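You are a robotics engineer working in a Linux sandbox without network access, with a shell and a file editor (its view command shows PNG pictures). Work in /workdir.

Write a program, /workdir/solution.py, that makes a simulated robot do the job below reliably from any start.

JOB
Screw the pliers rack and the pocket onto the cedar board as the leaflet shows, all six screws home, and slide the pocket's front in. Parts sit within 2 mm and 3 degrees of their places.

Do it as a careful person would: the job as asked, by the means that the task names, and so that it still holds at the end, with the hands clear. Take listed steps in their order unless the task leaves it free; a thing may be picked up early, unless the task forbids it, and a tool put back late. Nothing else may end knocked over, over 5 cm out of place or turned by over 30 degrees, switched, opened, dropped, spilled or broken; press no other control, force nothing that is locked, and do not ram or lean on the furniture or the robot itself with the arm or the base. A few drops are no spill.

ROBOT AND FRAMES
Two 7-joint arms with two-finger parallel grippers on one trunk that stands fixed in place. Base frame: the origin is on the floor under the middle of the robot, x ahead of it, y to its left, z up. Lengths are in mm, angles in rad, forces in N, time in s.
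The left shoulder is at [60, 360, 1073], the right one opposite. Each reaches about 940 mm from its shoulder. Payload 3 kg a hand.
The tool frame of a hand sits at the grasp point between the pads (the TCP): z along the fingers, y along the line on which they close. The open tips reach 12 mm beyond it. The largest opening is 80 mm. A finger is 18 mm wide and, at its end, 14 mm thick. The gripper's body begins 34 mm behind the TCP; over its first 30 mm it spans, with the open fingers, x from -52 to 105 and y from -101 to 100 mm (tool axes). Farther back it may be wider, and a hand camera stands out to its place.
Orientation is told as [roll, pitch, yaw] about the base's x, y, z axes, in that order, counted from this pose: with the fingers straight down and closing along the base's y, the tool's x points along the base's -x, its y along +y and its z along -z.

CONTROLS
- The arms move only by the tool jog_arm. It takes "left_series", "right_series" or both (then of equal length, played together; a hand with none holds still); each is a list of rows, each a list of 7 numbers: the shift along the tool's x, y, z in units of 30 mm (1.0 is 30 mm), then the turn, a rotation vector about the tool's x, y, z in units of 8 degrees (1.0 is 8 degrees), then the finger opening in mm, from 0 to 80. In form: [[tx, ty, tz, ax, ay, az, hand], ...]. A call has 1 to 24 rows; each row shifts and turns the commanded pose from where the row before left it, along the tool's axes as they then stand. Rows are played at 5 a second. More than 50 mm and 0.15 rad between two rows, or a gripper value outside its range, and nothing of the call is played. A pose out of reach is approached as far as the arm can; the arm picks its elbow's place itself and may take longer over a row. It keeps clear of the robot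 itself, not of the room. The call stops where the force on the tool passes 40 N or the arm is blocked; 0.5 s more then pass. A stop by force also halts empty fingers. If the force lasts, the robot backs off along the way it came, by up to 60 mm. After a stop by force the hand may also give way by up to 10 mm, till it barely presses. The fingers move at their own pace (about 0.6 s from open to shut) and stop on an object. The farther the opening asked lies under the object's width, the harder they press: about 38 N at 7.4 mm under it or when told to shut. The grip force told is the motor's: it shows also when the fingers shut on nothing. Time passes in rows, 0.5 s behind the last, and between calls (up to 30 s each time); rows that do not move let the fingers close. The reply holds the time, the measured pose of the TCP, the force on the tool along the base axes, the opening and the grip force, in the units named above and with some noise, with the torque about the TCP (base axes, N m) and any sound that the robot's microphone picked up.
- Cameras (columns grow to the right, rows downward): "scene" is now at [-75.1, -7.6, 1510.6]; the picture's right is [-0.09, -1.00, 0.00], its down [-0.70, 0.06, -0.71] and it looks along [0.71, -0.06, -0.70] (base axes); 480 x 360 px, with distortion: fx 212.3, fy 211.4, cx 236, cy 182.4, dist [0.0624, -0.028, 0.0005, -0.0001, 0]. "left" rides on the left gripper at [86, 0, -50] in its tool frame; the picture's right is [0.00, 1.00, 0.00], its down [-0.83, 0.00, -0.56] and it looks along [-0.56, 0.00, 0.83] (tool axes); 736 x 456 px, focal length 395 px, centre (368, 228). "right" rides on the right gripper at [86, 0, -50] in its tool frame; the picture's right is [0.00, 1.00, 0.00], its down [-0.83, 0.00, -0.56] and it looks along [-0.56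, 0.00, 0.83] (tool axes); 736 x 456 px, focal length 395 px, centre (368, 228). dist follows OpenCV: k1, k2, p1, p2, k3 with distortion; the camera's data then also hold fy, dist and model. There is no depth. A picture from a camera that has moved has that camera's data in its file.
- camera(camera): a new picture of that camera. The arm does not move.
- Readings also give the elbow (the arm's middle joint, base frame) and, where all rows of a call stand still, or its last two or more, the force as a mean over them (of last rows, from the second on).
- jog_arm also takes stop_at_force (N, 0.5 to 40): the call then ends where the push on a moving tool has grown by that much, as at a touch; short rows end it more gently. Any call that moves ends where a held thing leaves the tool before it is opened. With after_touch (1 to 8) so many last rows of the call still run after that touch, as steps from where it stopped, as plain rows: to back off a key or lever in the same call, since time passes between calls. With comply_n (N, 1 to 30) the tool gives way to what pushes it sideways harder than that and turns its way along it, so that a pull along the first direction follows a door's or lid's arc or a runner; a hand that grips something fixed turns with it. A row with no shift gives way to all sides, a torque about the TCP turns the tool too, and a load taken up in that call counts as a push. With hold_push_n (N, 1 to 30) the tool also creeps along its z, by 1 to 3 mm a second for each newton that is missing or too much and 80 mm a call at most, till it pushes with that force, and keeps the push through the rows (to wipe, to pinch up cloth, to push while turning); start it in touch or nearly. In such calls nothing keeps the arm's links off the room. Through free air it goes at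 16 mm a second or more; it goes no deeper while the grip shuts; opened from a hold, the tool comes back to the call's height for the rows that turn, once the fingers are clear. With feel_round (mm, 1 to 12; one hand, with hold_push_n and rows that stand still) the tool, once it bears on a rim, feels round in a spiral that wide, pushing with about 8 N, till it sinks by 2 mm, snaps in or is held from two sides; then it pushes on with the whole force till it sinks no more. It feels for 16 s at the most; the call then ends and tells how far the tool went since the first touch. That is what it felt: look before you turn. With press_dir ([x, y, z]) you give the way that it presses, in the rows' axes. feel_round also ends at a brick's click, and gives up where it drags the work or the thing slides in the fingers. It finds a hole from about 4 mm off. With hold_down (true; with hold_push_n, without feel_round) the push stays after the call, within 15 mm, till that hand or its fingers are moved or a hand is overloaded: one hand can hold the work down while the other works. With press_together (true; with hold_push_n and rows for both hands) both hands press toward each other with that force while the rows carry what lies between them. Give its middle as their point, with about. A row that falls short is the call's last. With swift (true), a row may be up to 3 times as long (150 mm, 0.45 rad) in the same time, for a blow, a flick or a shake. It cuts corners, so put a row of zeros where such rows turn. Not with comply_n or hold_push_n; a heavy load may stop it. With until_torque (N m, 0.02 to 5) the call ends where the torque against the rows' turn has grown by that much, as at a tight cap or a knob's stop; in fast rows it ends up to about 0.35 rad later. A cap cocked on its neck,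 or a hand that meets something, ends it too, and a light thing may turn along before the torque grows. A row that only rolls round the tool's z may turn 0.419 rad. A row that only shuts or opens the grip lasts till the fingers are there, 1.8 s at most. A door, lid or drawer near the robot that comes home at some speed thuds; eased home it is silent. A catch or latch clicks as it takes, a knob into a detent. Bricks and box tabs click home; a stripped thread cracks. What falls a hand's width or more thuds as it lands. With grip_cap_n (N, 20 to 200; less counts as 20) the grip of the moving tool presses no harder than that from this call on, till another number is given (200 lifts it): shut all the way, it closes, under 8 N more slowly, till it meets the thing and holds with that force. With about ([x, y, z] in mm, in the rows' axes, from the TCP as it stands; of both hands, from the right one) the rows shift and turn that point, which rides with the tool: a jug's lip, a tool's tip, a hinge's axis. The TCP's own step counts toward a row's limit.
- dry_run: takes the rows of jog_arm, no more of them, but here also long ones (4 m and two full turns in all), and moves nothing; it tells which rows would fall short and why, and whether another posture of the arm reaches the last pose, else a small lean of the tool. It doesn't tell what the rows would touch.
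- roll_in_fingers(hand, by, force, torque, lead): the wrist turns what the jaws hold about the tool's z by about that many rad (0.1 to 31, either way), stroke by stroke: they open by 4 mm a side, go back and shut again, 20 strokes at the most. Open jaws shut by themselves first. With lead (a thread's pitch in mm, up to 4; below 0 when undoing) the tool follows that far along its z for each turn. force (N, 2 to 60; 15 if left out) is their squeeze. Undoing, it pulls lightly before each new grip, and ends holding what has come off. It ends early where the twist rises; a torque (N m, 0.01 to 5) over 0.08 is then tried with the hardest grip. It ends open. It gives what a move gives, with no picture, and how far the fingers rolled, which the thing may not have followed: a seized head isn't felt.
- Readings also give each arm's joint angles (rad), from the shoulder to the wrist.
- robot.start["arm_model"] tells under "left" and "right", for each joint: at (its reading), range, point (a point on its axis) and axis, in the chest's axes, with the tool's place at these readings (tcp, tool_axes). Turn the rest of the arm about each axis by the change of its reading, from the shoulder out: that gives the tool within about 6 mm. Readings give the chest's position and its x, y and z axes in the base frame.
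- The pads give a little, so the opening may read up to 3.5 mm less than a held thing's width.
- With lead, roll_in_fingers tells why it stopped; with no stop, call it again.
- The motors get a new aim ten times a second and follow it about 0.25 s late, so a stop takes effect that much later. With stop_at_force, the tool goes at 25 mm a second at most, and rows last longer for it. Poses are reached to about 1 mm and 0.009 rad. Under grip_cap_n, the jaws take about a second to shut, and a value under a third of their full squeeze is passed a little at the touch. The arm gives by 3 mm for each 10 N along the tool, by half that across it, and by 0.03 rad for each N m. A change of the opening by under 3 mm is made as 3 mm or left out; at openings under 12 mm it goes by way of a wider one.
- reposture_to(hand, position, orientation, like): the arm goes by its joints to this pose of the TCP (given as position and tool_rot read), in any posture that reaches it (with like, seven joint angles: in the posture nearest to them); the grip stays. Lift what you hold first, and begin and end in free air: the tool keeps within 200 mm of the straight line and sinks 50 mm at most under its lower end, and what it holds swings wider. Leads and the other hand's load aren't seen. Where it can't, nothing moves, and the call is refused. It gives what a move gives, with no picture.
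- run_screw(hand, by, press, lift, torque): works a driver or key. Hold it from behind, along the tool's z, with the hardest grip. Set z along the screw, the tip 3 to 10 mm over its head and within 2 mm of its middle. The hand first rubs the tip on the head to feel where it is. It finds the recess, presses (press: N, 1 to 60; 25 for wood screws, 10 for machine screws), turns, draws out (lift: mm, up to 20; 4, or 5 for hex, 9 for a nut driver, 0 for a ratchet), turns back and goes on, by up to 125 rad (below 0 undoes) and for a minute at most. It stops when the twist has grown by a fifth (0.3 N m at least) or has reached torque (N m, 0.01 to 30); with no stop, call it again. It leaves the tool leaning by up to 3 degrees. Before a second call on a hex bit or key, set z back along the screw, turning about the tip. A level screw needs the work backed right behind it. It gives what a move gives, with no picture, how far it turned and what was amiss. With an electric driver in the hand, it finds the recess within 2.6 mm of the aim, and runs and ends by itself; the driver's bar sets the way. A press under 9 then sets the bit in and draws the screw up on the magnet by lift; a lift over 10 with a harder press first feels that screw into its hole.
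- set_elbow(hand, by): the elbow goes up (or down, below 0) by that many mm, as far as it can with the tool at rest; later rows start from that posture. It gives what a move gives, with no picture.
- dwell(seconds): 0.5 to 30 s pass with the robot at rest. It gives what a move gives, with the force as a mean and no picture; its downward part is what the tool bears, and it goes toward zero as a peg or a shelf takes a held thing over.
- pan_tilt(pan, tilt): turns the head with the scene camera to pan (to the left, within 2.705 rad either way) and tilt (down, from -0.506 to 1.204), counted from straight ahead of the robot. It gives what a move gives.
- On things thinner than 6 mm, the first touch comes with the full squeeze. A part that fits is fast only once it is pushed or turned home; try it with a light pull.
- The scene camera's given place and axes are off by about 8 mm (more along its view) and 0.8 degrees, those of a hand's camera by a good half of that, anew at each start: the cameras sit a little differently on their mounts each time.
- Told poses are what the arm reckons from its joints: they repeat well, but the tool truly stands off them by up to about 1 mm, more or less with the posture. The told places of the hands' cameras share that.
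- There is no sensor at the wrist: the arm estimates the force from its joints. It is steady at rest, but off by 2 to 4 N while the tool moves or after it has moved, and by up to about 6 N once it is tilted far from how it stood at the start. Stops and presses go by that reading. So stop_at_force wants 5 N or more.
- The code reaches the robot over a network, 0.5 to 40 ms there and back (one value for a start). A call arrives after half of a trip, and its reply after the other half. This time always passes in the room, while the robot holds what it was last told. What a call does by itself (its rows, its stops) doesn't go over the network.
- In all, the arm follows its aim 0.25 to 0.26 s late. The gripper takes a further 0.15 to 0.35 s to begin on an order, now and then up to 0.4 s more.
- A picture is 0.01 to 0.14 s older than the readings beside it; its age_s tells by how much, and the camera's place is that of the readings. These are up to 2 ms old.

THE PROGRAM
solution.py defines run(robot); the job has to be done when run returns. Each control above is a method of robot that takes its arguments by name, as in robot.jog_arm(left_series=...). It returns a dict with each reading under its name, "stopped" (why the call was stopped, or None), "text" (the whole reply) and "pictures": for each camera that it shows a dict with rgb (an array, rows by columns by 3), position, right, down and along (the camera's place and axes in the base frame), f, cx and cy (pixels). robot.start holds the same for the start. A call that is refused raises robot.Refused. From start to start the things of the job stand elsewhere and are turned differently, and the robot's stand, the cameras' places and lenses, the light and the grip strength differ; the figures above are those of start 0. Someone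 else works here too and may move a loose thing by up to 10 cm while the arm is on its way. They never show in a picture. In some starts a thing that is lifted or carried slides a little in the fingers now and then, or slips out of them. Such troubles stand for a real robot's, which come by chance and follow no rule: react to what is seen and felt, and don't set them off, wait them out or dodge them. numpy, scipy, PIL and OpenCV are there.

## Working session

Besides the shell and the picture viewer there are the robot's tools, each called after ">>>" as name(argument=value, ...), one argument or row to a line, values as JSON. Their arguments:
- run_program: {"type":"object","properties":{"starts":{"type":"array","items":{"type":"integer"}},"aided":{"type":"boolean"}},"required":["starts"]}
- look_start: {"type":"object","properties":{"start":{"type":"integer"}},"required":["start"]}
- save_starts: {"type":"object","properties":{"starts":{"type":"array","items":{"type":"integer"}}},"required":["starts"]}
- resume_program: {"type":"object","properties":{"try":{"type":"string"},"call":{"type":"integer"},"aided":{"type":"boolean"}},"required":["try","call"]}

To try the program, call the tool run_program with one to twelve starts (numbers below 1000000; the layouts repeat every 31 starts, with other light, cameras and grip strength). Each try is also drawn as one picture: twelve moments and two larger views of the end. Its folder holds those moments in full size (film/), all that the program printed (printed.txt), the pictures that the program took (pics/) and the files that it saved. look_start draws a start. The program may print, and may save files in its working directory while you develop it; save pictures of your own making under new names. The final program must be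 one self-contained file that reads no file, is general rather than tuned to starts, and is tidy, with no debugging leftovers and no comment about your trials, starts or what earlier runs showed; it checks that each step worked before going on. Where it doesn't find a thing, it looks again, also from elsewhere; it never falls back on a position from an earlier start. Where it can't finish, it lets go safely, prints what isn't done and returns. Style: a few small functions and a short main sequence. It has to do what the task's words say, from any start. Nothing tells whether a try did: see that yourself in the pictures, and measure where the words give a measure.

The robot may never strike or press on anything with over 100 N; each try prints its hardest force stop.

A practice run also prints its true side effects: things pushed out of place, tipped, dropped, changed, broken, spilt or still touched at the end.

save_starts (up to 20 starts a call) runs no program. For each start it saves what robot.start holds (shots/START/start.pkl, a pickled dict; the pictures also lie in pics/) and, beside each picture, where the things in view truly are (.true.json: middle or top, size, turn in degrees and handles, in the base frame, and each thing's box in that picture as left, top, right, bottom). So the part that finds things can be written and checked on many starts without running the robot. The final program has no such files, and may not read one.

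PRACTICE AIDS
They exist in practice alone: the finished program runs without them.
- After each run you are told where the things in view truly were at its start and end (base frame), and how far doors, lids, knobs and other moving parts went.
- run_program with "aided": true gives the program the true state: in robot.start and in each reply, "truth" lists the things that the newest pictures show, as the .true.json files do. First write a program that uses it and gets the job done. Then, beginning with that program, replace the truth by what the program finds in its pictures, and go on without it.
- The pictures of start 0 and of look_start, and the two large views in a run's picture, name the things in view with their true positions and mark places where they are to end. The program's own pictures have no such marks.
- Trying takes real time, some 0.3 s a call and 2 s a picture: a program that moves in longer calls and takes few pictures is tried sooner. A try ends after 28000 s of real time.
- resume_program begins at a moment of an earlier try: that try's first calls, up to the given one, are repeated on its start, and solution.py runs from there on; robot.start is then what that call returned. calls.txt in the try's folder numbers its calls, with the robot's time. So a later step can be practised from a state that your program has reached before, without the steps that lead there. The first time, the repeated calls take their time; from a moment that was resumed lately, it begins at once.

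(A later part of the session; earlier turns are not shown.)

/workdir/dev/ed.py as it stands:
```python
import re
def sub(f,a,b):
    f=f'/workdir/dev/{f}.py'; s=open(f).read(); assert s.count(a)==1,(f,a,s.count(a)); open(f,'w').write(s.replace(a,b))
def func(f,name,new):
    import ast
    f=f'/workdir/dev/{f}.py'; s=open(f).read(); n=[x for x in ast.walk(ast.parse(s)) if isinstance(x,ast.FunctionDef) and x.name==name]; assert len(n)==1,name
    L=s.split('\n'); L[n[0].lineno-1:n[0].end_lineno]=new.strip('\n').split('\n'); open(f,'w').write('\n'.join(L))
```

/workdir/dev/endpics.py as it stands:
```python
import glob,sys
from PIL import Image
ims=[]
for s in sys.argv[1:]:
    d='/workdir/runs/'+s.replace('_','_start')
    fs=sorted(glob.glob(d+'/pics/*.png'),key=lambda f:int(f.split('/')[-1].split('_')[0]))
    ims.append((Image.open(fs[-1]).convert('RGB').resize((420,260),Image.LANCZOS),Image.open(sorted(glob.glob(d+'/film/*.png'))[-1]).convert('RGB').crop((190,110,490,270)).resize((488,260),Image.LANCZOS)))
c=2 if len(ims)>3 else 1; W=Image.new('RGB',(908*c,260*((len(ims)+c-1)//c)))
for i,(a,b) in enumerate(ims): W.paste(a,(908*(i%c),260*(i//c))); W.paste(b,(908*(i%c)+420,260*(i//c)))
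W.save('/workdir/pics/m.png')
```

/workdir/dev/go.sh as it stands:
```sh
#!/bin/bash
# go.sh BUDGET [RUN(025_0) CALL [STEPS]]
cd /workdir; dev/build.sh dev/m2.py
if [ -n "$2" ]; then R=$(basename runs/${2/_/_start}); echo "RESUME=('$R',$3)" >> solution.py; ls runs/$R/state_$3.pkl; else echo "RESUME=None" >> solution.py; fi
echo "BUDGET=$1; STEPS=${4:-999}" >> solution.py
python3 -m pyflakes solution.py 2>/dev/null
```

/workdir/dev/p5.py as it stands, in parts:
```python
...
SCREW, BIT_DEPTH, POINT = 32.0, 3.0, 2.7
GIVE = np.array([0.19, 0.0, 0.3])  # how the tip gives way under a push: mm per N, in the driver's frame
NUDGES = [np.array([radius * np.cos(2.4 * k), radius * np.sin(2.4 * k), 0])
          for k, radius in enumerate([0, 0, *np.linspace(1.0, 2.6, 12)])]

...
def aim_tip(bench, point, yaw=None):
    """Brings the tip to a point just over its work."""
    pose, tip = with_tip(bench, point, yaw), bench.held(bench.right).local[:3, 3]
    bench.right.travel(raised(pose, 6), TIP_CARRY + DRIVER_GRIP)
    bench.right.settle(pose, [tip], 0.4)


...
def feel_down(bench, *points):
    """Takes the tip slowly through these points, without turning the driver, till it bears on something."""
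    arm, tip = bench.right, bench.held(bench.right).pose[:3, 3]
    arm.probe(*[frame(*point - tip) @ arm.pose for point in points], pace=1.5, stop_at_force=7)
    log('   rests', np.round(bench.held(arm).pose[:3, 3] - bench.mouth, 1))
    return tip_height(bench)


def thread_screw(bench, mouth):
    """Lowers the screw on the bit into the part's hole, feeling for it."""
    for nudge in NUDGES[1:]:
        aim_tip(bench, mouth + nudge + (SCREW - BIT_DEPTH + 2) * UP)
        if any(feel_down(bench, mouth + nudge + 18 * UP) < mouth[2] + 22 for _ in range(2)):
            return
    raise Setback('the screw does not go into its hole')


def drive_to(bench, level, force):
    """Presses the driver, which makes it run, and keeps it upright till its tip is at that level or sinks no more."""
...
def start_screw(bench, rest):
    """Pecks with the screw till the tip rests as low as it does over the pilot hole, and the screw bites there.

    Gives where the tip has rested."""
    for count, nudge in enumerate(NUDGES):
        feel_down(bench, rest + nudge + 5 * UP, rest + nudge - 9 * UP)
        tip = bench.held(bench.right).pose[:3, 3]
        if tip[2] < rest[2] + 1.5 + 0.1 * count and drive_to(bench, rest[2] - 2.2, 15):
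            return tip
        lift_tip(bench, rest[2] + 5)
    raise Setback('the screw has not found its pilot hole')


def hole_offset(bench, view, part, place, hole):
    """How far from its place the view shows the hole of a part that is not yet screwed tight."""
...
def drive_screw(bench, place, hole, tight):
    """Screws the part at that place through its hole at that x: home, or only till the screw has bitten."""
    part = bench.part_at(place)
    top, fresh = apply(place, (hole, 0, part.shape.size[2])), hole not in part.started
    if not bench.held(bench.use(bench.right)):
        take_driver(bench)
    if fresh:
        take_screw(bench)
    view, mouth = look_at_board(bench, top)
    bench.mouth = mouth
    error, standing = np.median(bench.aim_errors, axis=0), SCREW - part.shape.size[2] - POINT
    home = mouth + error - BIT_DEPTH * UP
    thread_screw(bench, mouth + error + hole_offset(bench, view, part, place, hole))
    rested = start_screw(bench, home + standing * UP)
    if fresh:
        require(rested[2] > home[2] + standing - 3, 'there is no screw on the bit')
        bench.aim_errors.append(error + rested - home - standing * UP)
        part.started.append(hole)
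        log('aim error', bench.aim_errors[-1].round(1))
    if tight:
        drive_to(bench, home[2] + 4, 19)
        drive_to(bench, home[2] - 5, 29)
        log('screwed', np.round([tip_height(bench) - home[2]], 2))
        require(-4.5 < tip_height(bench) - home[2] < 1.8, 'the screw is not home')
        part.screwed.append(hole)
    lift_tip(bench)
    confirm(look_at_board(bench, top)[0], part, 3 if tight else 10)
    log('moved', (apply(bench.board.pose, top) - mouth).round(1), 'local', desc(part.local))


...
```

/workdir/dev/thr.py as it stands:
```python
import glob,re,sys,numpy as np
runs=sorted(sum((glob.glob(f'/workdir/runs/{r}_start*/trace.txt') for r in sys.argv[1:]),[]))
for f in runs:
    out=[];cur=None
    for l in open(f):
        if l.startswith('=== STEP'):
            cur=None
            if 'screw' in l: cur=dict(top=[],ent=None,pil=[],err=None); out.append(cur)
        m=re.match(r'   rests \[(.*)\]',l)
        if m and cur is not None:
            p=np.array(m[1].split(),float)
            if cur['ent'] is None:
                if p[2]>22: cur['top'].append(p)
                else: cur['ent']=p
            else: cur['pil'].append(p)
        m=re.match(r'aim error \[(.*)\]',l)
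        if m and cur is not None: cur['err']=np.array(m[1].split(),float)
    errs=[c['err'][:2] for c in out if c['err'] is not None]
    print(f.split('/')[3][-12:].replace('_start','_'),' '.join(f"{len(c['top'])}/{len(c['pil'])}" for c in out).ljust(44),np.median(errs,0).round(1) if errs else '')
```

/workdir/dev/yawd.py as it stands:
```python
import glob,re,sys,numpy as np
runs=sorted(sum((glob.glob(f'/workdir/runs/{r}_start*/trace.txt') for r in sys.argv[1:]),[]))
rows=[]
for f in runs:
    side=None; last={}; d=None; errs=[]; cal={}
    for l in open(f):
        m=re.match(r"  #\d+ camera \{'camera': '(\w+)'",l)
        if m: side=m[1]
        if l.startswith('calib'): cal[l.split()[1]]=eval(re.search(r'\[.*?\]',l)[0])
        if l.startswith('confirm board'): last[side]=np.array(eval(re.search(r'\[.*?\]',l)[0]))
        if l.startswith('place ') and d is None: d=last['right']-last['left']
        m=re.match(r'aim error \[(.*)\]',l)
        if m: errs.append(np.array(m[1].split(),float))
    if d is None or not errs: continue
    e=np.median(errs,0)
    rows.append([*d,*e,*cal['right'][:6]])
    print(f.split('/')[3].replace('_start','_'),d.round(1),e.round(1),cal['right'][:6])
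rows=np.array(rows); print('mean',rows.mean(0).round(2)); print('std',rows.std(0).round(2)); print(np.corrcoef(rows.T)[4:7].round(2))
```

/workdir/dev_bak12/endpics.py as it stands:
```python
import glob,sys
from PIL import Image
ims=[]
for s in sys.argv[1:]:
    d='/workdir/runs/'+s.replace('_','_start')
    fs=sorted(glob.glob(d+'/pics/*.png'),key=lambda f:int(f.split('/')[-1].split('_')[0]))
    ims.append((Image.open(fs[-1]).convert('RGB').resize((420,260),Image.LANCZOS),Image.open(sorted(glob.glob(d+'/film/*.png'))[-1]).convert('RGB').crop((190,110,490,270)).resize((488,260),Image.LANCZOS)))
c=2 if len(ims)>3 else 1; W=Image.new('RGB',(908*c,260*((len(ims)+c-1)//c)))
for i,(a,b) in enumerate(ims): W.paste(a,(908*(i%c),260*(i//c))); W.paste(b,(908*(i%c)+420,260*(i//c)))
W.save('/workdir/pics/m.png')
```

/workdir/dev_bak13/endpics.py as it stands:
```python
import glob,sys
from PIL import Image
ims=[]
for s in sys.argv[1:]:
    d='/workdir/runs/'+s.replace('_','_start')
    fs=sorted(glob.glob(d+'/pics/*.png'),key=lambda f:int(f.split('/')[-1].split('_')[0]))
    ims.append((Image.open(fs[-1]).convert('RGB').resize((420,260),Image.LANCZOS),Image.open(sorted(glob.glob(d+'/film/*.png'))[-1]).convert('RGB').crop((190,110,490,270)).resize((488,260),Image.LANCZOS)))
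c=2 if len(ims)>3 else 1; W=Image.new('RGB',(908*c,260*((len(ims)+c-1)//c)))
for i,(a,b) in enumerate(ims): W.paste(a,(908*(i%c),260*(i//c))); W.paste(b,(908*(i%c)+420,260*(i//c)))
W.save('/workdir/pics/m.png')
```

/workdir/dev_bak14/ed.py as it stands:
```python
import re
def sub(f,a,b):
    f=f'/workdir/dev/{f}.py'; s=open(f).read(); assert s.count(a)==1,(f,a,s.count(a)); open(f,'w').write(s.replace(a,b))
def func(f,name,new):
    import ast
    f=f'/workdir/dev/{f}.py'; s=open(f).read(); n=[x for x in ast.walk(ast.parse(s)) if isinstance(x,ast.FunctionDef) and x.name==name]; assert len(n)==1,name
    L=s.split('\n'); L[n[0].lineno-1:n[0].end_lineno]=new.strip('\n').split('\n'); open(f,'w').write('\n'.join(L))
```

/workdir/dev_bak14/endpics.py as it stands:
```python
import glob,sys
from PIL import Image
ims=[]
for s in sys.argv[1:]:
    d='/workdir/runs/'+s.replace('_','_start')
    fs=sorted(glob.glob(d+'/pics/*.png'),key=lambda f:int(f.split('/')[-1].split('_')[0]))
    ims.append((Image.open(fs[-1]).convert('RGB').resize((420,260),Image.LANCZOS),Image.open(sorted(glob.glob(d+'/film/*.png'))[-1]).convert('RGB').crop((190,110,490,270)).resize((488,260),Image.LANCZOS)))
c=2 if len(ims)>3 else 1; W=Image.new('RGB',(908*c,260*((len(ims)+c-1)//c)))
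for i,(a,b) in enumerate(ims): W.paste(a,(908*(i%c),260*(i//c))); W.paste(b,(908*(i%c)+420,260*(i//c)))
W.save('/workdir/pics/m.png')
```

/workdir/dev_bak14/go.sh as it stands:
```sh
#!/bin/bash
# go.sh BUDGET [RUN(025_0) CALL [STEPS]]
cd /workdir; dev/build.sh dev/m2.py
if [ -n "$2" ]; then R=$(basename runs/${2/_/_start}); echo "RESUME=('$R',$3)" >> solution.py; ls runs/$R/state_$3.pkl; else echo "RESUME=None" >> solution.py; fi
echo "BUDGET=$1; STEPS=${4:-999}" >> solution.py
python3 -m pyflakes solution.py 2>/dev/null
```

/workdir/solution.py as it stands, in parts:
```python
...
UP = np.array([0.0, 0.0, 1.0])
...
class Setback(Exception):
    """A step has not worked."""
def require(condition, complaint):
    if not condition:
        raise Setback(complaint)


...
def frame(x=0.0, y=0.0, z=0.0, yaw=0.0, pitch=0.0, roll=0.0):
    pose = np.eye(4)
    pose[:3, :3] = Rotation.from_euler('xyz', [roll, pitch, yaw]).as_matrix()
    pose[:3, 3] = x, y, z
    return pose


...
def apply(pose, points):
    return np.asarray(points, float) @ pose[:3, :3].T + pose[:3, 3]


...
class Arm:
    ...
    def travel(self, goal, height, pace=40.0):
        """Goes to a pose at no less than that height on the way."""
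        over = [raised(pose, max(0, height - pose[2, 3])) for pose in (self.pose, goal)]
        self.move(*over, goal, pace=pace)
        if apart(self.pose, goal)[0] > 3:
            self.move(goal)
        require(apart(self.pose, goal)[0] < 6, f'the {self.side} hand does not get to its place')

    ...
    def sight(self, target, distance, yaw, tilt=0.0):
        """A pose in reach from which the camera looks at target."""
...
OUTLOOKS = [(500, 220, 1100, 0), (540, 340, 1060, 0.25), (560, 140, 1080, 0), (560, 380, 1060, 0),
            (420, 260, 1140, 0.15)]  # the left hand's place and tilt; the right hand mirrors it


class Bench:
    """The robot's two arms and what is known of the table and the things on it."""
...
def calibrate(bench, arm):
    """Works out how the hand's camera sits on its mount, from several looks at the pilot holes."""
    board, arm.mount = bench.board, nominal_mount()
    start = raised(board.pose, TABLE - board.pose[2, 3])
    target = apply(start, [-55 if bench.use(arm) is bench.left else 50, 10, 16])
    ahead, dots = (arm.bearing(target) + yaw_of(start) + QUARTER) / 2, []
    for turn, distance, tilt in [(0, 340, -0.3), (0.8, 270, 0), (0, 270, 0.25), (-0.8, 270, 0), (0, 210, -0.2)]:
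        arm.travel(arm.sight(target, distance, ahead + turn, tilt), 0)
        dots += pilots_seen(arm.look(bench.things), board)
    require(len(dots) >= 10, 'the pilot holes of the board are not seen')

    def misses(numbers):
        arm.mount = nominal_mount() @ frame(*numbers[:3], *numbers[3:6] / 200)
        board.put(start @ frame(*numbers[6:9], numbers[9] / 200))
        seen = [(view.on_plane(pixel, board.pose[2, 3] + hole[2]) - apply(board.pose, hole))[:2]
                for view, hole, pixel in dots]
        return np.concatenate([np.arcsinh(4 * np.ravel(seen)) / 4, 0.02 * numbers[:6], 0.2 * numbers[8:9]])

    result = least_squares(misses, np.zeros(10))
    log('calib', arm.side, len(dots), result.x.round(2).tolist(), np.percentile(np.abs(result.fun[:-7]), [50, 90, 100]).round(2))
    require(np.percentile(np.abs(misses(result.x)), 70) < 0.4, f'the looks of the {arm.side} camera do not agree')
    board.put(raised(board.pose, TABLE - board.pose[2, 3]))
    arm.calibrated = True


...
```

```bash
cd /workdir; cp -r dev dev_bak15 2>/dev/null; cd dev; python3 - <<'E'
from ed import *
sub('p3','''    for turn, distance, tilt in [(0, 340, -0.3), (0.8, 270, 0), (0, 270, 0.25), (-0.8, 270, 0), (0, 210, -0.2)]:
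        arm.travel(arm.sight(target, distance, ahead + turn, tilt), 0)
''','''    for beyond, distance, turn, tilt in CALIBRATING:
        arm.travel(arm.sight(apply(frame(*target, ahead), (beyond, 0, 0)), distance, ahead + turn, tilt), 0)
''')
sub('p3','''  # the left hand's place and tilt; the right hand mirrors it
''','''  # the left hand's place and tilt; the right hand mirrors it
CALIBRATING = [(0, 340, 0, -0.3), (120, 340, 0, 0), (0, 270, 0.8, 0), (-110, 270, 0, 0.25), (0, 270, -0.8, 0),
               (0, 210, 0, -0.2)]  # how far beyond the holes the camera aims, its distance, the hand's turn and tilt
''')
func('p5','thread_screw','''def thread_screw(bench, mouth):
    """Lowers the screw on the bit into the part's hole, feeling for it; gives how far off it has found it."""
    for nudge in 1.4 * NUDGES[1:]:
        aim_tip(bench, mouth + nudge + (SCREW - BIT_DEPTH + 2) * UP)
        if any(feel_down(bench, mouth + nudge + 18 * UP) < mouth[2] + 22 for _ in range(2)):
            return nudge
    raise Setback('the screw does not go into its hole')
''')
sub('p5','''NUDGES = [np.array([radius * np.cos(2.4 * k), radius * np.sin(2.4 * k), 0])
          for k, radius in enumerate([0, 0, *np.linspace(1.0, 2.6, 12)])]''','''NUDGES = np.array([(radius * np.cos(2.4 * k), radius * np.sin(2.4 * k), 0)
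                   for k, radius in enumerate([0, 0, *np.linspace(1.0, 2.6, 12)])])''')
sub('p5','''    home = mouth + error - BIT_DEPTH * UP
    thread_screw(bench, mouth + error + hole_offset(bench, view, part, place, hole))
    rested = start_screw(bench, home + standing * UP)
    if fresh:
        require(rested[2] > home[2] + standing - 3, 'there is no screw on the bit')
        bench.aim_errors.append(error + rested - home - standing * UP)
''','''    error += thread_screw(bench, mouth + error + hole_offset(bench, view, part, place, hole))
    home = mouth + error - BIT_DEPTH * UP
    miss = start_screw(bench, home + standing * UP)
    if fresh:
        require(miss[2] > -5, 'there is no screw on the bit')
        bench.aim_errors.append(error + miss.clip(-2, 2))
''')
sub('p5','''    Gives where the tip has rested."""''','''    Gives how far from that point the tip has rested."""''')
sub('p5','''drive_to(bench, rest[2] - 2.2, 15):
            return tip
''','''drive_to(bench, rest[2] - 2.2, 15):
            return tip - rest
''')
E
cd ..; sed -n '/^def thread_screw/,/^def drive_to/p' dev/p5.py; dev/go.sh 14; python3 -m py_compile solution.py
```

```text
def thread_screw(bench, mouth):
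    """Lowers the screw on the bit into the part's hole, feeling for it; gives how far off it has found it."""
    for nudge in 1.4 * NUDGES[1:]:
        aim_tip(bench, mouth + nudge + (SCREW - BIT_DEPTH + 2) * UP)
        if any(feel_down(bench, mouth + nudge + 18 * UP) < mouth[2] + 22 for _ in range(2)):
            return nudge
    raise Setback('the screw does not go into its hole')


def drive_to(bench, level, force):
```

>>> run_program(
  starts=[272,250,242,236,273,274,275,276,277,278,279,280],
)

```text
start 272: the program ran to its end; ended at 892 s after 560 calls; force stops 0; side effects: none; picture: runs/090_start272/film.png
truly, at the start (base frame, mm): cedar board middle [820.0, -38.0, 749.0], turned -84.0 degrees; walnut spacer middle [599.0, 159.0, 750.0], turned -156.0 degrees; walnut spacer middle [631.0, 289.0, 750.0], turned -164.0 degrees; pliers bar middle [592.0, 5.0, 747.0], turned -69.0 degrees; grooved cherry block middle [846.0, 190.0, 750.0], turned -161.0 degrees; grooved cherry block middle [748.0, 286.0, 750.0], turned -29.0 degrees; pocket front middle [804.0, 396.0, 750.0], turned 68.0 degrees; wood screw middle [615.0, -239.0, 761.0], turned -92.0 degrees; wood screw middle [614.0, -269.0, 761.0], turned -92.0 degrees; wood screw middle [613.0, -299.0, 761.0], turned -92.0 degrees; wood screw middle [645.0, -240.0, 761.0], turned -92.0 degrees; wood screw middle [644.0, -270.0, 761.0], turned -92.0 degrees; wood screw middle [643.0, -300.0, 761.0], turned -92.0 degrees; screw stand middle [628.0, -269.0, 754.0], turned -92.0 degrees; electric cross screwdriver middle [789.0, -315.0, 899.0], turned -84.0 degrees; way bar (green end pushed in: it drives in; red: o middle [784.0, -316.0, 848.0], slid to 5.0 (shut -5.0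, open 5.0)
truly, at the end (base frame, mm): cedar board middle [668.0, 39.0, 749.0], turned -87.0 degrees; walnut spacer middle [668.0, 44.0, 766.0], turned -177.0 degrees; walnut spacer middle [660.0, 184.0, 766.0], turned -177.0 degrees; pliers bar middle [644.0, 113.0, 783.0], turned -87.0 degrees; grooved cherry block middle [672.0, -27.0, 766.0], turned -177.0 degrees; grooved cherry block middle [677.0, -107.0, 766.0], turned 2.0 degrees; pocket front middle [679.0, -67.0, 775.0], turned -86.0 degrees; wood screw middle [672.0, -27.0, 760.0], turned 5.0 degrees; wood screw middle [677.0, -107.0, 760.0], turned 163.0 degrees; electric cross screwdriver middle [788.0, -316.0, 899.0], turned -84.0 degrees; cross screwdriver middle [799.0, -398.0, 841.0], turned -83.0 degrees; way bar (green end pushed in: it drives in; red: o middle [784.0, -316.0, 848.0], slid to 5.0 (shut -5.0, open 5.0); electric cross screwdriver shaft middle [789.0, -316.0, 795.0], turned to -15376.1 degrees (shut 0.0, open 360.0); screw stand middle [628.0, -271.0, 754.0], turned -93.0 degrees; tool block middle [794.0, -357.0, 775.0], turned -83.0 degrees
truly, parts that move: way bar (green end pushed in: it drives in; red: o slides from -5 (shut) to 5 (open) mm: 5 at the start, 5 to 5 on the way, 5 at the end; electric cross screwdriver shaft turns from 0 (shut) to 360 (open) degrees: 0 at the start, -15376.1 to 0 on the way, -15376.1 at the end

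start 250: the program ran to its end; ended at 733 s after 459 calls; force stops 0; side effects: none; picture: runs/090_start250/film.png
truly, at the start (base frame, mm): cedar board middle [775.0, 50.0, 749.0], turned -85.0 degrees; walnut spacer middle [635.0, 308.0, 750.0], turned 171.0 degrees; walnut spacer middle [628.0, 381.0, 750.0], turned -166.0 degrees; pliers bar middle [604.0, 122.0, 747.0], turned -102.0 degrees; grooved cherry block middle [839.0, 293.0, 750.0], turned 162.0 degrees; grooved cherry block middle [880.0, 387.0, 750.0], turned -25.0 degrees; pocket front middle [736.0, 446.0, 750.0], turned -130.0 degrees; wood screw middle [677.0, -222.0, 761.0], turned -111.0 degrees; wood screw middle [666.0, -250.0, 761.0], turned -111.0 degrees; wood screw middle [655.0, -278.0, 761.0], turned -111.0 degrees; wood screw middle [705.0, -233.0, 761.0], turned -111.0 degrees; wood screw middle [694.0, -261.0, 761.0], turned -111.0 degrees; wood screw middle [683.0, -289.0, 761.0], turned -111.0 degrees; screw stand middle [680.0, -255.0, 754.0], turned -111.0 degrees; electric cross screwdriver middle [928.0, -256.0, 899.0], turned -77.0 degrees; way bar (green end pushed in: it drives in; red: o middle [924.0, -257.0, 848.0], slid to 5.0 (shut -5.0, open 5.0)
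truly, at the end (base frame, mm): cedar board middle [670.0, 41.0, 749.0], turned -87.0 degrees; walnut spacer middle [662.0, 186.0, 766.0], turned -177.0 degrees; walnut spacer middle [670.0, 47.0, 766.0], turned -177.0 degrees; pliers bar middle [646.0, 115.0, 783.0], turned -87.0 degrees; grooved cherry block middle [674.0, -24.0, 766.0], turned -177.0 degrees; grooved cherry block middle [679.0, -104.0, 766.0], turned 2.0 degrees; pocket front middle [681.0, -64.0, 775.0], turned -86.0 degrees; wood screw middle [690.0, 47.0, 760.0], turned 104.0 degrees; wood screw middle [674.0, -25.0, 760.0], turned 140.0 degrees; wood screw middle [678.0, -104.0, 760.0], turned 126.0 degrees; screw stand middle [675.0, -255.0, 754.0], turned -111.0 degrees; electric cross screwdriver middle [927.0, -257.0, 899.0], turned -77.0 degrees; cross screwdriver middle [947.0, -338.0, 841.0], turned -77.0 degrees; way bar (green end pushed in: it drives in; red: o middle [923.0, -258.0, 848.0], slid to 5.0 (shut -5.0, open 5.0)
truly, parts that move: way bar (green end pushed in: it drives in; red: o slides from -5 (shut) to 5 (open) mm: 5 at the start, 5 to 5 on the way, 5 at the end; electric cross screwdriver shaft turns from 0 (shut) to 360 (open) degrees: 0 at the start, -14031.6 to 0 on the way, -14031.6 at the end

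start 242: the program ran to its end; ended at 816 s after 523 calls; force stops 0; side effects: none; picture: runs/090_start242/film.png
truly, at the start (base frame, mm): cedar board middle [777.0, -156.0, 749.0], turned -84.0 degrees; walnut spacer middle [697.0, 90.0, 750.0], turned -147.0 degrees; walnut spacer middle [594.0, 155.0, 750.0], turned 162.0 degrees; pliers bar middle [620.0, -72.0, 747.0], turned -90.0 degrees; grooved cherry block middle [838.0, 111.0, 750.0], turned 168.0 degrees; grooved cherry block middle [694.0, 163.0, 750.0], turned 18.0 degrees; pocket front middle [670.0, 251.0, 750.0], turned -51.0 degrees; wood screw middle [610.0, -385.0, 761.0], turned -120.0 degrees; wood screw middle [596.0, -412.0, 761.0], turned -120.0 degrees; wood screw middle [581.0, -438.0, 761.0], turned -120.0 degrees; wood screw middle [637.0, -400.0, 761.0], turned -120.0 degrees; wood screw middle [622.0, -426.0, 761.0], turned -120.0 degrees; wood screw middle [607.0, -452.0, 761.0], turned -120.0 degrees; screw stand middle [608.0, -419.0, 754.0], turned -120.0 degrees; electric cross screwdriver middle [768.0, -464.0, 899.0], turned -68.0 degrees; electric cross screwdriver shaft middle [769.0, -464.0, 795.0], turned to 0.0 degrees (shut 0.0, open 360.0)
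truly, at the end (base frame, mm): cedar board middle [626.0, -11.0, 749.0], turned -88.0 degrees; walnut spacer middle [626.0, -6.0, 766.0], turned -178.0 degrees; walnut spacer middle [621.0, 134.0, 766.0], turned -178.0 degrees; pliers bar middle [604.0, 63.0, 783.0], turned -88.0 degrees; grooved cherry block middle [628.0, -77.0, 766.0], turned -179.0 degrees; grooved cherry block middle [631.0, -157.0, 766.0], turned 1.0 degrees; pocket front middle [634.0, -117.0, 775.0], turned -88.0 degrees; wood screw middle [628.0, -77.0, 760.0], turned 83.0 degrees; wood screw middle [630.0, -157.0, 760.0], turned 75.0 degrees; electric cross screwdriver middle [766.0, -465.0, 899.0], turned -69.0 degrees; way bar (green end pushed in: it drives in; red: o middle [763.0, -466.0, 848.0], slid to 5.0 (shut -5.0, open 5.0); cross screwdriver middle [800.0, -541.0, 841.0], turned -68.0 degrees; screw stand middle [603.0, -417.0, 754.0], turned -120.0 degrees; electric cross screwdriver shaft middle [769.0, -464.0, 795.0], turned to -14297.6 degrees (shut 0.0, open 360.0); tool block middle [785.0, -503.0, 775.0], turned -68.0 degrees
truly, parts that move: electric cross screwdriver shaft turns from 0 (shut) to 360 (open) degrees: 0 at the start, -14297.6 to 0 on the way, -14297.6 at the end; way bar (green end pushed in: it drives in; red: o slides from -5 (shut) to 5 (open) mm: 5 at the start, 5 to 5 on the way, 5 at the end

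start 236: the program ran to its end; ended at 856 s after 559 calls; force stops 0; side effects: none; picture: runs/090_start236/film.png
truly, at the start (base frame, mm): cedar board middle [764.0, -30.0, 749.0], turned -99.0 degrees; walnut spacer middle [576.0, 169.0, 750.0], turned 158.0 degrees; walnut spacer middle [624.0, 286.0, 750.0], turned -144.0 degrees; pliers bar middle [597.0, -120.0, 747.0], turned -85.0 degrees; grooved cherry block middle [819.0, 218.0, 750.0], turned 175.0 degrees; grooved cherry block middle [894.0, 206.0, 750.0], turned -14.0 degrees; pocket front middle [853.0, 365.0, 750.0], turned -133.0 degrees; wood screw middle [646.0, -315.0, 761.0], turned -109.0 degrees; wood screw middle [636.0, -343.0, 761.0], turned -109.0 degrees; wood screw middle [626.0, -371.0, 761.0], turned -109.0 degrees; wood screw middle [675.0, -325.0, 761.0], turned -109.0 degrees; wood screw middle [665.0, -353.0, 761.0], turned -109.0 degrees; wood screw middle [655.0, -381.0, 761.0], turned -109.0 degrees; screw stand middle [650.0, -348.0, 754.0], turned -109.0 degrees; electric cross screwdriver middle [879.0, -363.0, 899.0], turned -71.0 degrees; way bar (green end pushed in: it drives in; red: o middle [874.0, -364.0, 848.0], slid to 5.0 (shut -5.0, open 5.0)
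truly, at the end (base frame, mm): 
truly, parts that move: way bar (green end pushed in: it drives in; red: o slides from -5 (shut) to 5 (open) mm: 5 at the start, 5 to 5 on the way, 5 at the end; electric cross screwdriver shaft turns from 0 (shut) to 360 (open) degrees: 0 at the start, -14113.7 to 0 on the way, -14113.7 at the end

start 273: the program ran to its end; ended at 827 s after 528 calls; force stops 0; side effects: none; picture: runs/090_start273/film.png
truly, at the start (base frame, mm): cedar board middle [777.0, -156.0, 749.0], turned -84.0 degrees; walnut spacer middle [697.0, 90.0, 750.0], turned -147.0 degrees; walnut spacer middle [594.0, 155.0, 750.0], turned 162.0 degrees; pliers bar middle [620.0, -72.0, 747.0], turned -90.0 degrees; grooved cherry block middle [838.0, 111.0, 750.0], turned 168.0 degrees; grooved cherry block middle [694.0, 163.0, 750.0], turned 18.0 degrees; pocket front middle [670.0, 251.0, 750.0], turned -51.0 degrees; wood screw middle [610.0, -385.0, 761.0], turned -120.0 degrees; wood screw middle [596.0, -412.0, 761.0], turned -120.0 degrees; wood screw middle [581.0, -438.0, 761.0], turned -120.0 degrees; wood screw middle [637.0, -400.0, 761.0], turned -120.0 degrees; wood screw middle [622.0, -426.0, 761.0], turned -120.0 degrees; wood screw middle [607.0, -452.0, 761.0], turned -120.0 degrees; screw stand middle [608.0, -419.0, 754.0], turned -120.0 degrees; electric cross screwdriver middle [768.0, -464.0, 899.0], turned -68.0 degrees; way bar (green end pushed in: it drives in; red: o middle [764.0, -466.0, 848.0], slid to 5.0 (shut -5.0, open 5.0)
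truly, at the end (base frame, mm): 
truly, parts that move: way bar (green end pushed in: it drives in; red: o slides from -5 (shut) to 5 (open) mm: 5 at the start, 5 to 5 on the way, 5 at the end; electric cross screwdriver shaft turns from 0 (shut) to 360 (open) degrees: 0 at the start, -14136.2 to 0 on the way, -14136.2 at the end

start 274: the program ran to its end; ended at 920 s after 577 calls; force stops 0; side effects: none; picture: runs/090_start274/film.png
truly, at the start (base frame, mm): cedar board middle [785.0, 77.0, 749.0], turned -102.0 degrees; walnut spacer middle [588.0, 258.0, 750.0], turned -148.0 degrees; walnut spacer middle [630.0, 381.0, 750.0], turned -155.0 degrees; pliers bar middle [590.0, 88.0, 747.0], turned -95.0 degrees; grooved cherry block middle [731.0, 343.0, 750.0], turned 163.0 degrees; grooved cherry block middle [828.0, 340.0, 750.0], turned -25.0 degrees; pocket front middle [915.0, 355.0, 750.0], turned 7.0 degrees; wood screw middle [673.0, -222.0, 761.0], turned -129.0 degrees; wood screw middle [654.0, -245.0, 761.0], turned -129.0 degrees; wood screw middle [636.0, -269.0, 761.0], turned -129.0 degrees; wood screw middle [697.0, -241.0, 761.0], turned -129.0 degrees; wood screw middle [678.0, -264.0, 761.0], turned -129.0 degrees; wood screw middle [659.0, -287.0, 761.0], turned -129.0 degrees; screw stand middle [666.0, -254.0, 754.0], turned -129.0 degrees; cross screwdriver middle [801.0, -349.0, 841.0], turned -123.0 degrees; electric cross screwdriver middle [846.0, -279.0, 899.0], turned -123.0 degrees
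truly, at the end (base frame, mm): 
truly, parts that move: way bar (green end pushed in: it drives in; red: o slides from -5 (shut) to 5 (open) mm: 5 at the start, 5 to 5 on the way, 5 at the end; electric cross screwdriver shaft turns from 0 (shut) to 360 (open) degrees: 0 at the start, -16669.8 to 0 on the way, -16669.8 at the end
Trying to place the left spacer: stopped in row 6 (left hand): the held thing left the tool.
Trying to put the driver back: the driver has not gone into its hole.
Trying to fetch the front: stopped in row 6 (left hand): the held thing left the tool.

start 275: the program ran to its end; ended at 766 s after 490 calls; force stops 0; side effects: none; picture: runs/090_start275/film.png
truly, at the start (base frame, mm): cedar board middle [783.0, -74.0, 749.0], turned -93.0 degrees; walnut spacer middle [720.0, 173.0, 750.0], turned -174.0 degrees; walnut spacer middle [612.0, 279.0, 750.0], turned 154.0 degrees; pliers bar middle [596.0, 17.0, 747.0], turned -81.0 degrees; grooved cherry block middle [857.0, 201.0, 750.0], turned -150.0 degrees; grooved cherry block middle [934.0, 216.0, 750.0], turned 0.0 degrees; pocket front middle [773.0, 366.0, 750.0], turned -90.0 degrees; wood screw middle [593.0, -337.0, 761.0], turned -59.0 degrees; wood screw middle [608.0, -363.0, 761.0], turned -59.0 degrees; wood screw middle [624.0, -389.0, 761.0], turned -59.0 degrees; wood screw middle [619.0, -322.0, 761.0], turned -59.0 degrees; wood screw middle [634.0, -347.0, 761.0], turned -59.0 degrees; wood screw middle [650.0, -373.0, 761.0], turned -59.0 degrees; screw stand middle [621.0, -355.0, 754.0], turned -59.0 degrees; electric cross screwdriver middle [885.0, -368.0, 899.0], turned -105.0 degrees; cross screwdriver middle [865.0, -449.0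, 841.0], turned -105.0 degrees
truly, at the end (base frame, mm): cedar board middle [665.0, 12.0, 749.0], turned -96.0 degrees; walnut spacer middle [666.0, 17.0, 766.0], turned 174.0 degrees; walnut spacer middle [679.0, 157.0, 766.0], turned 174.0 degrees; pliers bar middle [653.0, 89.0, 783.0], turned -96.0 degrees; grooved cherry block middle [659.0, -53.0, 766.0], turned 174.0 degrees; grooved cherry block middle [651.0, -133.0, 766.0], turned -6.0 degrees; pocket front middle [660.0, -94.0, 775.0], turned -95.0 degrees; wood screw middle [658.0, -54.0, 760.0], turned 153.0 degrees; wood screw middle [685.0, 15.0, 760.0], turned 173.0 degrees; wood screw middle [650.0, -133.0, 760.0], turned 157.0 degrees; screw stand middle [617.0, -355.0, 754.0], turned -59.0 degrees; cross screwdriver middle [865.0, -449.0, 841.0], turned -105.0 degrees; electric cross screwdriver middle [884.0, -368.0, 899.0], turned -104.0 degrees; way bar (green end pushed in: it drives in; red: o middle [880.0, -367.0, 848.0], slid to 5.0 (shut -5.0, open 5.0); electric cross screwdriver shaft middle [885.0, -368.0, 795.0], turned to -14298.0 degrees (shut 0.0, open 360.0); tool block middle [875.0, -409.0, 775.0], turned -105.0 degrees
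truly, parts that move: way bar (green end pushed in: it drives in; red: o slides from -5 (shut) to 5 (open) mm: 5 at the start, 5 to 5 on the way, 5 at the end; electric cross screwdriver shaft turns from 0 (shut) to 360 (open) degrees: 0 at the start, -14298 to 0 on the way, -14298 at the end

start 276: the program ran to its end; ended at 819 s after 516 calls; force stops 0; side effects: none; picture: runs/090_start276/film.png
truly, at the start (base frame, mm): cedar board middle [755.0, -3.0, 749.0], turned -89.0 degrees; walnut spacer middle [645.0, 261.0, 750.0], turned 172.0 degrees; walnut spacer middle [638.0, 335.0, 750.0], turned -168.0 degrees; pliers bar middle [592.0, 2.0, 747.0], turned -92.0 degrees; grooved cherry block middle [779.0, 223.0, 750.0], turned 160.0 degrees; grooved cherry block middle [757.0, 308.0, 750.0], turned -15.0 degrees; pocket front middle [866.0, 396.0, 750.0], turned 144.0 degrees; wood screw middle [616.0, -129.0, 761.0], turned -104.0 degrees; wood screw middle [609.0, -158.0, 761.0], turned -104.0 degrees; wood screw middle [602.0, -187.0, 761.0], turned -104.0 degrees; wood screw middle [646.0, -137.0, 761.0], turned -104.0 degrees; wood screw middle [638.0, -166.0, 761.0], turned -104.0 degrees; wood screw middle [631.0, -195.0, 761.0], turned -104.0 degrees; screw stand middle [623.0, -162.0, 754.0], turned -104.0 degrees; electric cross screwdriver middle [754.0, -265.0, 899.0], turned -81.0 degrees; way bar (green end pushed in: it drives in; red: o middle [749.0, -266.0, 848.0], slid to 5.0 (shut -5.0, open 5.0)
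truly, at the end (base frame, mm): cedar board middle [619.0, 92.0, 749.0], turned -86.0 degrees; walnut spacer middle [619.0, 97.0, 766.0], turned -177.0 degrees; walnut spacer middle [610.0, 237.0, 766.0], turned -177.0 degrees; pliers bar middle [595.0, 166.0, 783.0], turned -86.0 degrees; grooved cherry block middle [623.0, 26.0, 766.0], turned -177.0 degrees; grooved cherry block middle [628.0, -54.0, 766.0], turned 3.0 degrees; pocket front middle [630.0, -14.0, 775.0], turned -87.0 degrees; wood screw middle [638.0, 98.0, 760.0], turned -154.0 degrees; wood screw middle [623.0, 26.0, 760.0], turned 85.0 degrees; wood screw middle [628.0, -54.0, 760.0], turned 156.0 degrees; cross screwdriver middle [768.0, -347.0, 841.0], turned -80.0 degrees; electric cross screwdriver middle [756.0, -262.0, 899.0], turned -81.0 degrees; way bar (green end pushed in: it drives in; red: o middle [750.0, -264.0, 849.0], slid to 5.0 (shut -5.0, open 5.0); electric cross screwdriver shaft middle [755.0, -264.0, 795.0], turned to -14293.9 degrees (shut 0.0, open 360.0); tool block middle [761.0, -307.0, 775.0], turned -80.0 degrees; screw stand middle [616.0, -163.0, 754.0], turned -105.0 degrees
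truly, parts that move: way bar (green end pushed in: it drives in; red: o slides from -5 (shut) to 5 (open) mm: 5 at the start, 5 to 5 on the way, 5 at the end; electric cross screwdriver shaft turns from 0 (shut) to 360 (open) degrees: 0 at the start, -14293.9 to 0 on the way, -14293.9 at the end
Trying to place the bar: stopped in row 5 (left hand): the held thing left the tool.
Trying to place the bar: stopped in row 6 (left hand): the held thing left the tool.

start 277: the program ran to its end; ended at 856 s after 515 calls; force stops 0; side effects: none; picture: runs/090_start277/film.png
truly, at the start (base frame, mm): cedar board middle [821.0, -116.0, 749.0], turned -91.0 degrees; walnut spacer middle [676.0, 128.0, 750.0], turned 178.0 degrees; walnut spacer middle [737.0, 206.0, 750.0], turned 152.0 degrees; pliers bar middle [689.0, -76.0, 747.0], turned -110.0 degrees; grooved cherry block middle [864.0, 149.0, 750.0], turned -156.0 degrees; grooved cherry block middle [824.0, 216.0, 750.0], turned 33.0 degrees; pocket front middle [811.0, 345.0, 750.0], turned -82.0 degrees; wood screw middle [643.0, -321.0, 761.0], turned -65.0 degrees; wood screw middle [656.0, -348.0, 761.0], turned -65.0 degrees; wood screw middle [669.0, -375.0, 761.0], turned -65.0 degrees; wood screw middle [670.0, -308.0, 761.0], turned -65.0 degrees; wood screw middle [683.0, -335.0, 761.0], turned -65.0 degrees; wood screw middle [696.0, -362.0, 761.0], turned -65.0 degrees; screw stand middle [669.0, -342.0, 754.0], turned -65.0 degrees
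truly, at the end (base frame, mm): cedar board middle [668.0, 11.0, 749.0], turned -95.0 degrees; walnut spacer middle [669.0, 16.0, 766.0], turned 175.0 degrees; walnut spacer middle [681.0, 155.0, 766.0], turned 175.0 degrees; pliers bar middle [655.0, 87.0, 783.0], turned 85.0 degrees; grooved cherry block middle [663.0, -55.0, 766.0], turned 174.0 degrees; grooved cherry block middle [656.0, -135.0, 766.0], turned -6.0 degrees; pocket front middle [664.0, -95.0, 775.0], turned -95.0 degrees; wood screw middle [663.0, -55.0, 760.0], turned 152.0 degrees; wood screw middle [689.0, 14.0, 760.0], turned -104.0 degrees; wood screw middle [656.0, -135.0, 760.0], turned 140.0 degrees; screw stand middle [661.0, -340.0, 754.0], turned -65.0 degrees; cross screwdriver middle [959.0, -369.0, 841.0], turned -92.0 degrees; electric cross screwdriver middle [959.0, -287.0, 899.0], turned -93.0 degrees
truly, parts that move: way bar (green end pushed in: it drives in; red: o slides from -5 (shut) to 5 (open) mm: 5 at the start, 5 to 5 on the way, 5 at the end; electric cross screwdriver shaft turns from 0 (shut) to 360 (open) degrees: 0 at the start, 0 to 0 on the way, 0 at the end
Trying to drive a screw of the left spacer: the right hand does not get to its place.
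Trying to place the right spacer: stopped in row 6 (left hand): the held thing left the tool.

start 278: the program ran to its end; ended at 859 s after 538 calls; force stops 0; side effects: none; picture: runs/090_start278/film.png
truly, at the start (base frame, mm): cedar board middle [818.0, -130.0, 749.0], turned -95.0 degrees; walnut spacer middle [721.0, 152.0, 750.0], turned -154.0 degrees; walnut spacer middle [586.0, 148.0, 750.0], turned 176.0 degrees; pliers bar middle [618.0, -120.0, 747.0], turned -105.0 degrees; grooved cherry block middle [870.0, 154.0, 750.0], turned 149.0 degrees; grooved cherry block middle [884.0, 223.0, 750.0], turned 19.0 degrees; pocket front middle [741.0, 329.0, 750.0], turned -110.0 degrees; wood screw middle [643.0, -294.0, 761.0], turned -86.0 degrees; wood screw middle [645.0, -324.0, 761.0], turned -86.0 degrees; wood screw middle [647.0, -354.0, 761.0], turned -86.0 degrees; wood screw middle [673.0, -292.0, 761.0], turned -86.0 degrees; wood screw middle [675.0, -322.0, 761.0], turned -86.0 degrees; wood screw middle [677.0, -352.0, 761.0], turned -86.0 degrees; screw stand middle [660.0, -323.0, 754.0], turned -86.0 degrees
truly, at the end (base frame, mm): cedar board middle [672.0, 6.0, 749.0], turned -96.0 degrees; walnut spacer middle [672.0, 11.0, 766.0], turned 174.0 degrees; walnut spacer middle [686.0, 150.0, 766.0], turned 174.0 degrees; pliers bar middle [660.0, 83.0, 783.0], turned 84.0 degrees; grooved cherry block middle [665.0, -60.0, 766.0], turned 173.0 degrees; grooved cherry block middle [658.0, -139.0, 766.0], turned -6.0 degrees; pocket front middle [666.0, -100.0, 775.0], turned -95.0 degrees; wood screw middle [665.0, -60.0, 760.0], turned 97.0 degrees; wood screw middle [692.0, 9.0, 760.0], turned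 138.0 degrees; wood screw middle [652.0, 13.0, 774.0], turned 124.0 degrees; wood screw middle [657.0, -140.0, 760.0], turned 143.0 degrees; cross screwdriver middle [792.0, -491.0, 841.0], turned -127.0 degrees; electric cross screwdriver middle [841.0, -424.0, 899.0], turned -128.0 degrees; way bar (green end pushed in: it drives in; red: o middle [837.0, -421.0, 848.0], slid to 5.0 (shut -5.0, open 5.0); screw stand middle [648.0, -323.0, 754.0], turned -86.0 degrees; tool block middle [817.0, -458.0, 775.0], turned -127.0 degrees
truly, parts that move: way bar (green end pushed in: it drives in; red: o slides from -5 (shut) to 5 (open) mm: 5 at the start, 5 to 5 on the way, 5 at the end; electric cross screwdriver shaft turns from 0 (shut) to 360 (open) degrees: 0 at the start, -14100.8 to 0 on the way, -14100.8 at the end
Trying to get ready: stopped in row 6 (left hand): the held thing left the tool.

start 279: the program ran to its end; ended at 934 s after 570 calls; force stops 0; side effects: none; picture: runs/090_start279/film.png
truly, at the start (base frame, mm): cedar board middle [776.0, -88.0, 749.0], turned -78.0 degrees; walnut spacer middle [646.0, 144.0, 750.0], turned -168.0 degrees; walnut spacer middle [652.0, 246.0, 750.0], turned -154.0 degrees; pliers bar middle [597.0, -123.0, 747.0], turned -110.0 degrees; grooved cherry block middle [914.0, 144.0, 750.0], turned 165.0 degrees; grooved cherry block middle [764.0, 198.0, 750.0], turned 14.0 degrees; pocket front middle [833.0, 323.0, 750.0], turned -112.0 degrees; wood screw middle [745.0, -325.0, 761.0], turned -78.0 degrees; wood screw middle [751.0, -355.0, 761.0], turned -78.0 degrees; wood screw middle [757.0, -384.0, 761.0], turned -78.0 degrees; wood screw middle [774.0, -319.0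, 761.0], turned -78.0 degrees; wood screw middle [780.0, -348.0, 761.0], turned -78.0 degrees; wood screw middle [786.0, -378.0, 761.0], turned -78.0 degrees; screw stand middle [765.0, -352.0, 754.0], turned -78.0 degrees; electric cross screwdriver middle [900.0, -391.0, 899.0], turned -95.0 degrees; way bar (green end pushed in: it drives in; red: o middle [896.0, -391.0, 848.0], slid to 5.0 (shut -5.0, open 5.0)
truly, at the end (base frame, mm): cedar board middle [645.0, 12.0, 749.0], turned -79.0 degrees; walnut spacer middle [644.0, 17.0, 766.0], turned -170.0 degrees; walnut spacer middle [618.0, 154.0, 766.0], turned -169.0 degrees; pliers bar middle [611.0, 82.0, 783.0], turned -79.0 degrees; grooved cherry block middle [657.0, -53.0, 766.0], turned -170.0 degrees; grooved cherry block middle [672.0, -132.0, 766.0], turned 10.0 degrees; pocket front middle [669.0, -92.0, 775.0], turned -79.0 degrees; wood screw middle [657.0, -53.0, 760.0], turned 139.0 degrees; wood screw middle [664.0, 20.0, 760.0], turned -45.0 degrees; wood screw middle [672.0, -132.0, 760.0], turned 154.0 degrees; electric cross screwdriver middle [900.0, -391.0, 899.0], turned -94.0 degrees; cross screwdriver middle [894.0, -474.0, 841.0], turned -95.0 degrees; screw stand middle [747.0, -350.0, 754.0], turned -82.0 degrees; way bar (green end pushed in: it drives in; red: o middle [895.0, -391.0, 848.0], slid to 5.0 (shut -5.0, open 5.0); electric cross screwdriver shaft middle [901.0, -391.0, 795.0], turned to -16817.6 degrees (shut 0.0, open 360.0); tool block middle [898.0, -433.0, 775.0], turned -95.0 degrees
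truly, parts that move: way bar (green end pushed in: it drives in; red: o slides from -5 (shut) to 5 (open) mm: 5 at the start, 5 to 5 on the way, 5 at the end; electric cross screwdriver shaft turns from 0 (shut) to 360 (open) degrees: 0 at the start, -16817.6 to 0 on the way, -16817.6 at the end

start 280: the program ran to its end; ended at 787 s after 492 calls; force stops 0; side effects: none; picture: runs/090_start280/film.png
truly, at the start (base frame, mm): cedar board middle [805.0, -62.0, 749.0], turned -75.0 degrees; walnut spacer middle [619.0, 209.0, 750.0], turned 174.0 degrees; walnut spacer middle [651.0, 310.0, 750.0], turned 167.0 degrees; pliers bar middle [610.0, -64.0, 747.0], turned -61.0 degrees; grooved cherry block middle [920.0, 215.0, 750.0], turned -176.0 degrees; grooved cherry block middle [752.0, 275.0, 750.0], turned 36.0 degrees; pocket front middle [881.0, 375.0, 750.0], turned -146.0 degrees; wood screw middle [570.0, -234.0, 761.0], turned -104.0 degrees; wood screw middle [562.0, -263.0, 761.0], turned -104.0 degrees; wood screw middle [555.0, -292.0, 761.0], turned -104.0 degrees; wood screw middle [599.0, -241.0, 761.0], turned -104.0 degrees; wood screw middle [591.0, -270.0, 761.0], turned -104.0 degrees; wood screw middle [584.0, -300.0, 761.0], turned -104.0 degrees; screw stand middle [576.0, -267.0, 754.0], turned -104.0 degrees; electric cross screwdriver middle [811.0, -373.0, 899.0], turned -69.0 degrees; way bar (green end pushed in: it drives in; red: o middle [806.0, -374.0, 848.0], slid to 5.0 (shut -5.0, open 5.0)
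truly, at the end (base frame, mm): 
truly, parts that move: way bar (green end pushed in: it drives in; red: o slides from -5 (shut) to 5 (open) mm: 5 at the start, 5 to 5 on the way, 5 at the end; electric cross screwdriver shaft turns from 0 (shut) to 360 (open) degrees: 0 at the start, -14387.3 to 0 on the way, -14387.3 at the end
```

```bash
cd /workdir; python3 dev/thr.py 090; python3 dev/yawd.py 090 | cut -c1-100; grep -h "^calib" runs/090_start*/trace.txt | awk '{print $2,$3}' | sort | uniq -c | tr '\n' ';'; python3 dev/endpics.py 090_236 090_273 090_274 090_280
```

```text
090_236 1/1 0/1 0/1 0/1 0/1 0/1 0/1                  [-1.3 -0.4]
090_242 0/1 0/1 0/1 0/1 0/1 0/1 0/1                  [-0.6  0. ]
090_250 0/1 0/1 0/1 0/1 0/1 0/1 0/1                  [-1.2 -0.2]
090_272 6/1 5/5 6/2 6/2 0/1 0/1 0/1                  [-2.   0.2]
090_273 0/1 0/1 0/1 0/1 0/1 0/1 0/1                  [-0.8 -0.2]
090_274 0/1 0/1 0/1 0/10 0/1 2/1 2/1                 [-1.4 -1. ]
090_275 0/1 0/1 0/1 0/1 0/1 0/1 0/1                  [-0.4 -0. ]
090_276 0/1 0/1 0/1 0/1 0/1 0/1 0/1                  [-0.3  0. ]
090_277 0/0 0/1 0/1 0/1 0/1 0/1 0/1 0/1              [0.  0.2]
090_278 0/1 0/1 0/1 0/1 0/1 0/1 0/1                  [-0.2  0.1]
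090_279 0/1 4/1 0/1 0/1 0/1 0/1 0/1                  [0.6 0.6]
090_280 0/1 0/1 0/1 0/3 0/1 0/1 0/1                  [-0.6 -0.4]
090_236 [-0.9 -1.  -1.9 -0.1] [-1.3 -0.4  0.2] [3.3, 1.28, -3.82, 0.88, -0.63, -0.47]
090_242 [ 1.6 -0.3 -0.8 -0. ] [-0.6  0.   0.6] [2.15, 4.06, -4.72, -0.01, 1.3, 0.36]
090_250 [-0.7  0.1  0.1 -0. ] [-1.2 -0.2  0.3] [0.22, 2.25, 1.69, 2.83, -1.32, 0.13]
090_272 [ 1.4  0.3 -0.3 -0.1] [-2.   0.2  0. ] [-0.27, 2.08, 2.54, -1.35, -1.3, 1.07]
090_273 [ 0.6  1.3 -0.9 -0. ] [-0.8 -0.2  0.6] [-0.99, 3.08, 1.8, 1.87, -1.8, 0.94]
090_274 [-0.7 -1.3 -0.9  0.2] [-1.4 -1.   0.6] [-0.03, -1.76, 2.55, 0.21, 0.23, -0.36]
090_275 [ 0.2  0.  -1.2  0.3] [-0.4 -0.   0.3] [-2.04, -0.29, -7.99, -0.95, 1.18, 2.03]
090_276 [-0.5 -0.5 -1.  -0.2] [-0.3  0.   0.4] [0.23, 0.89, -4.25, 0.54, -0.55, -0.12]
090_277 [ 0.1 -1.9 -1.2 -0. ] [0.  0.2 0.6] [-1.23, -3.97, 5.42, -0.75, -0.11, -0.58]
090_278 [-0.1  1.   0.4 -0.1] [-0.2  0.1  0.4] [1.31, -2.46, 2.31, 2.02, -0.61, -1.39]
090_279 [ 0.6  0.7  0.8 -0.1] [0.6 0.6 0.4] [1.01, -1.89, 5.93, 0.12, -0.85, 1.26]
090_280 [-0.1 -0.5 -0.1 -0.1] [-0.6 -0.4 -0. ] [0.41, 2.79, -2.79, -0.09, 0.55, 0.52]
mean [ 0.13 -0.18 -0.58 -0.02 -0.68 -0.1   0.36  0.34  0.51 -0.11  0.44 -0.33
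  0.28]
std [0.77 0.9  0.74 0.13 0.67 0.38 0.2  1.41 2.43 4.24 1.21 0.94 0.91]
[[ 0.03  0.07  0.3  -0.09  1.    0.5   0.29 -0.09 -0.49  0.11 -0.02  0.24
   0.02]
 [ 0.56  0.42  0.38 -0.52  0.5   1.   -0.08 -0.04 -0.15  0.23 -0.19 -0.23
   0.26]
 [-0.02 -0.2  -0.3   0.3   0.29 -0.08  1.   -0.12 -0.33  0.2   0.17  0.07
  -0.28]]
      1 left 18;      1 left 19;      6 left 21;      1 left 22;      3 left 23;      1 right 17;      1 right 19;      1 right 21;      6 right 22;      2 right 23;      1 right 24;
```

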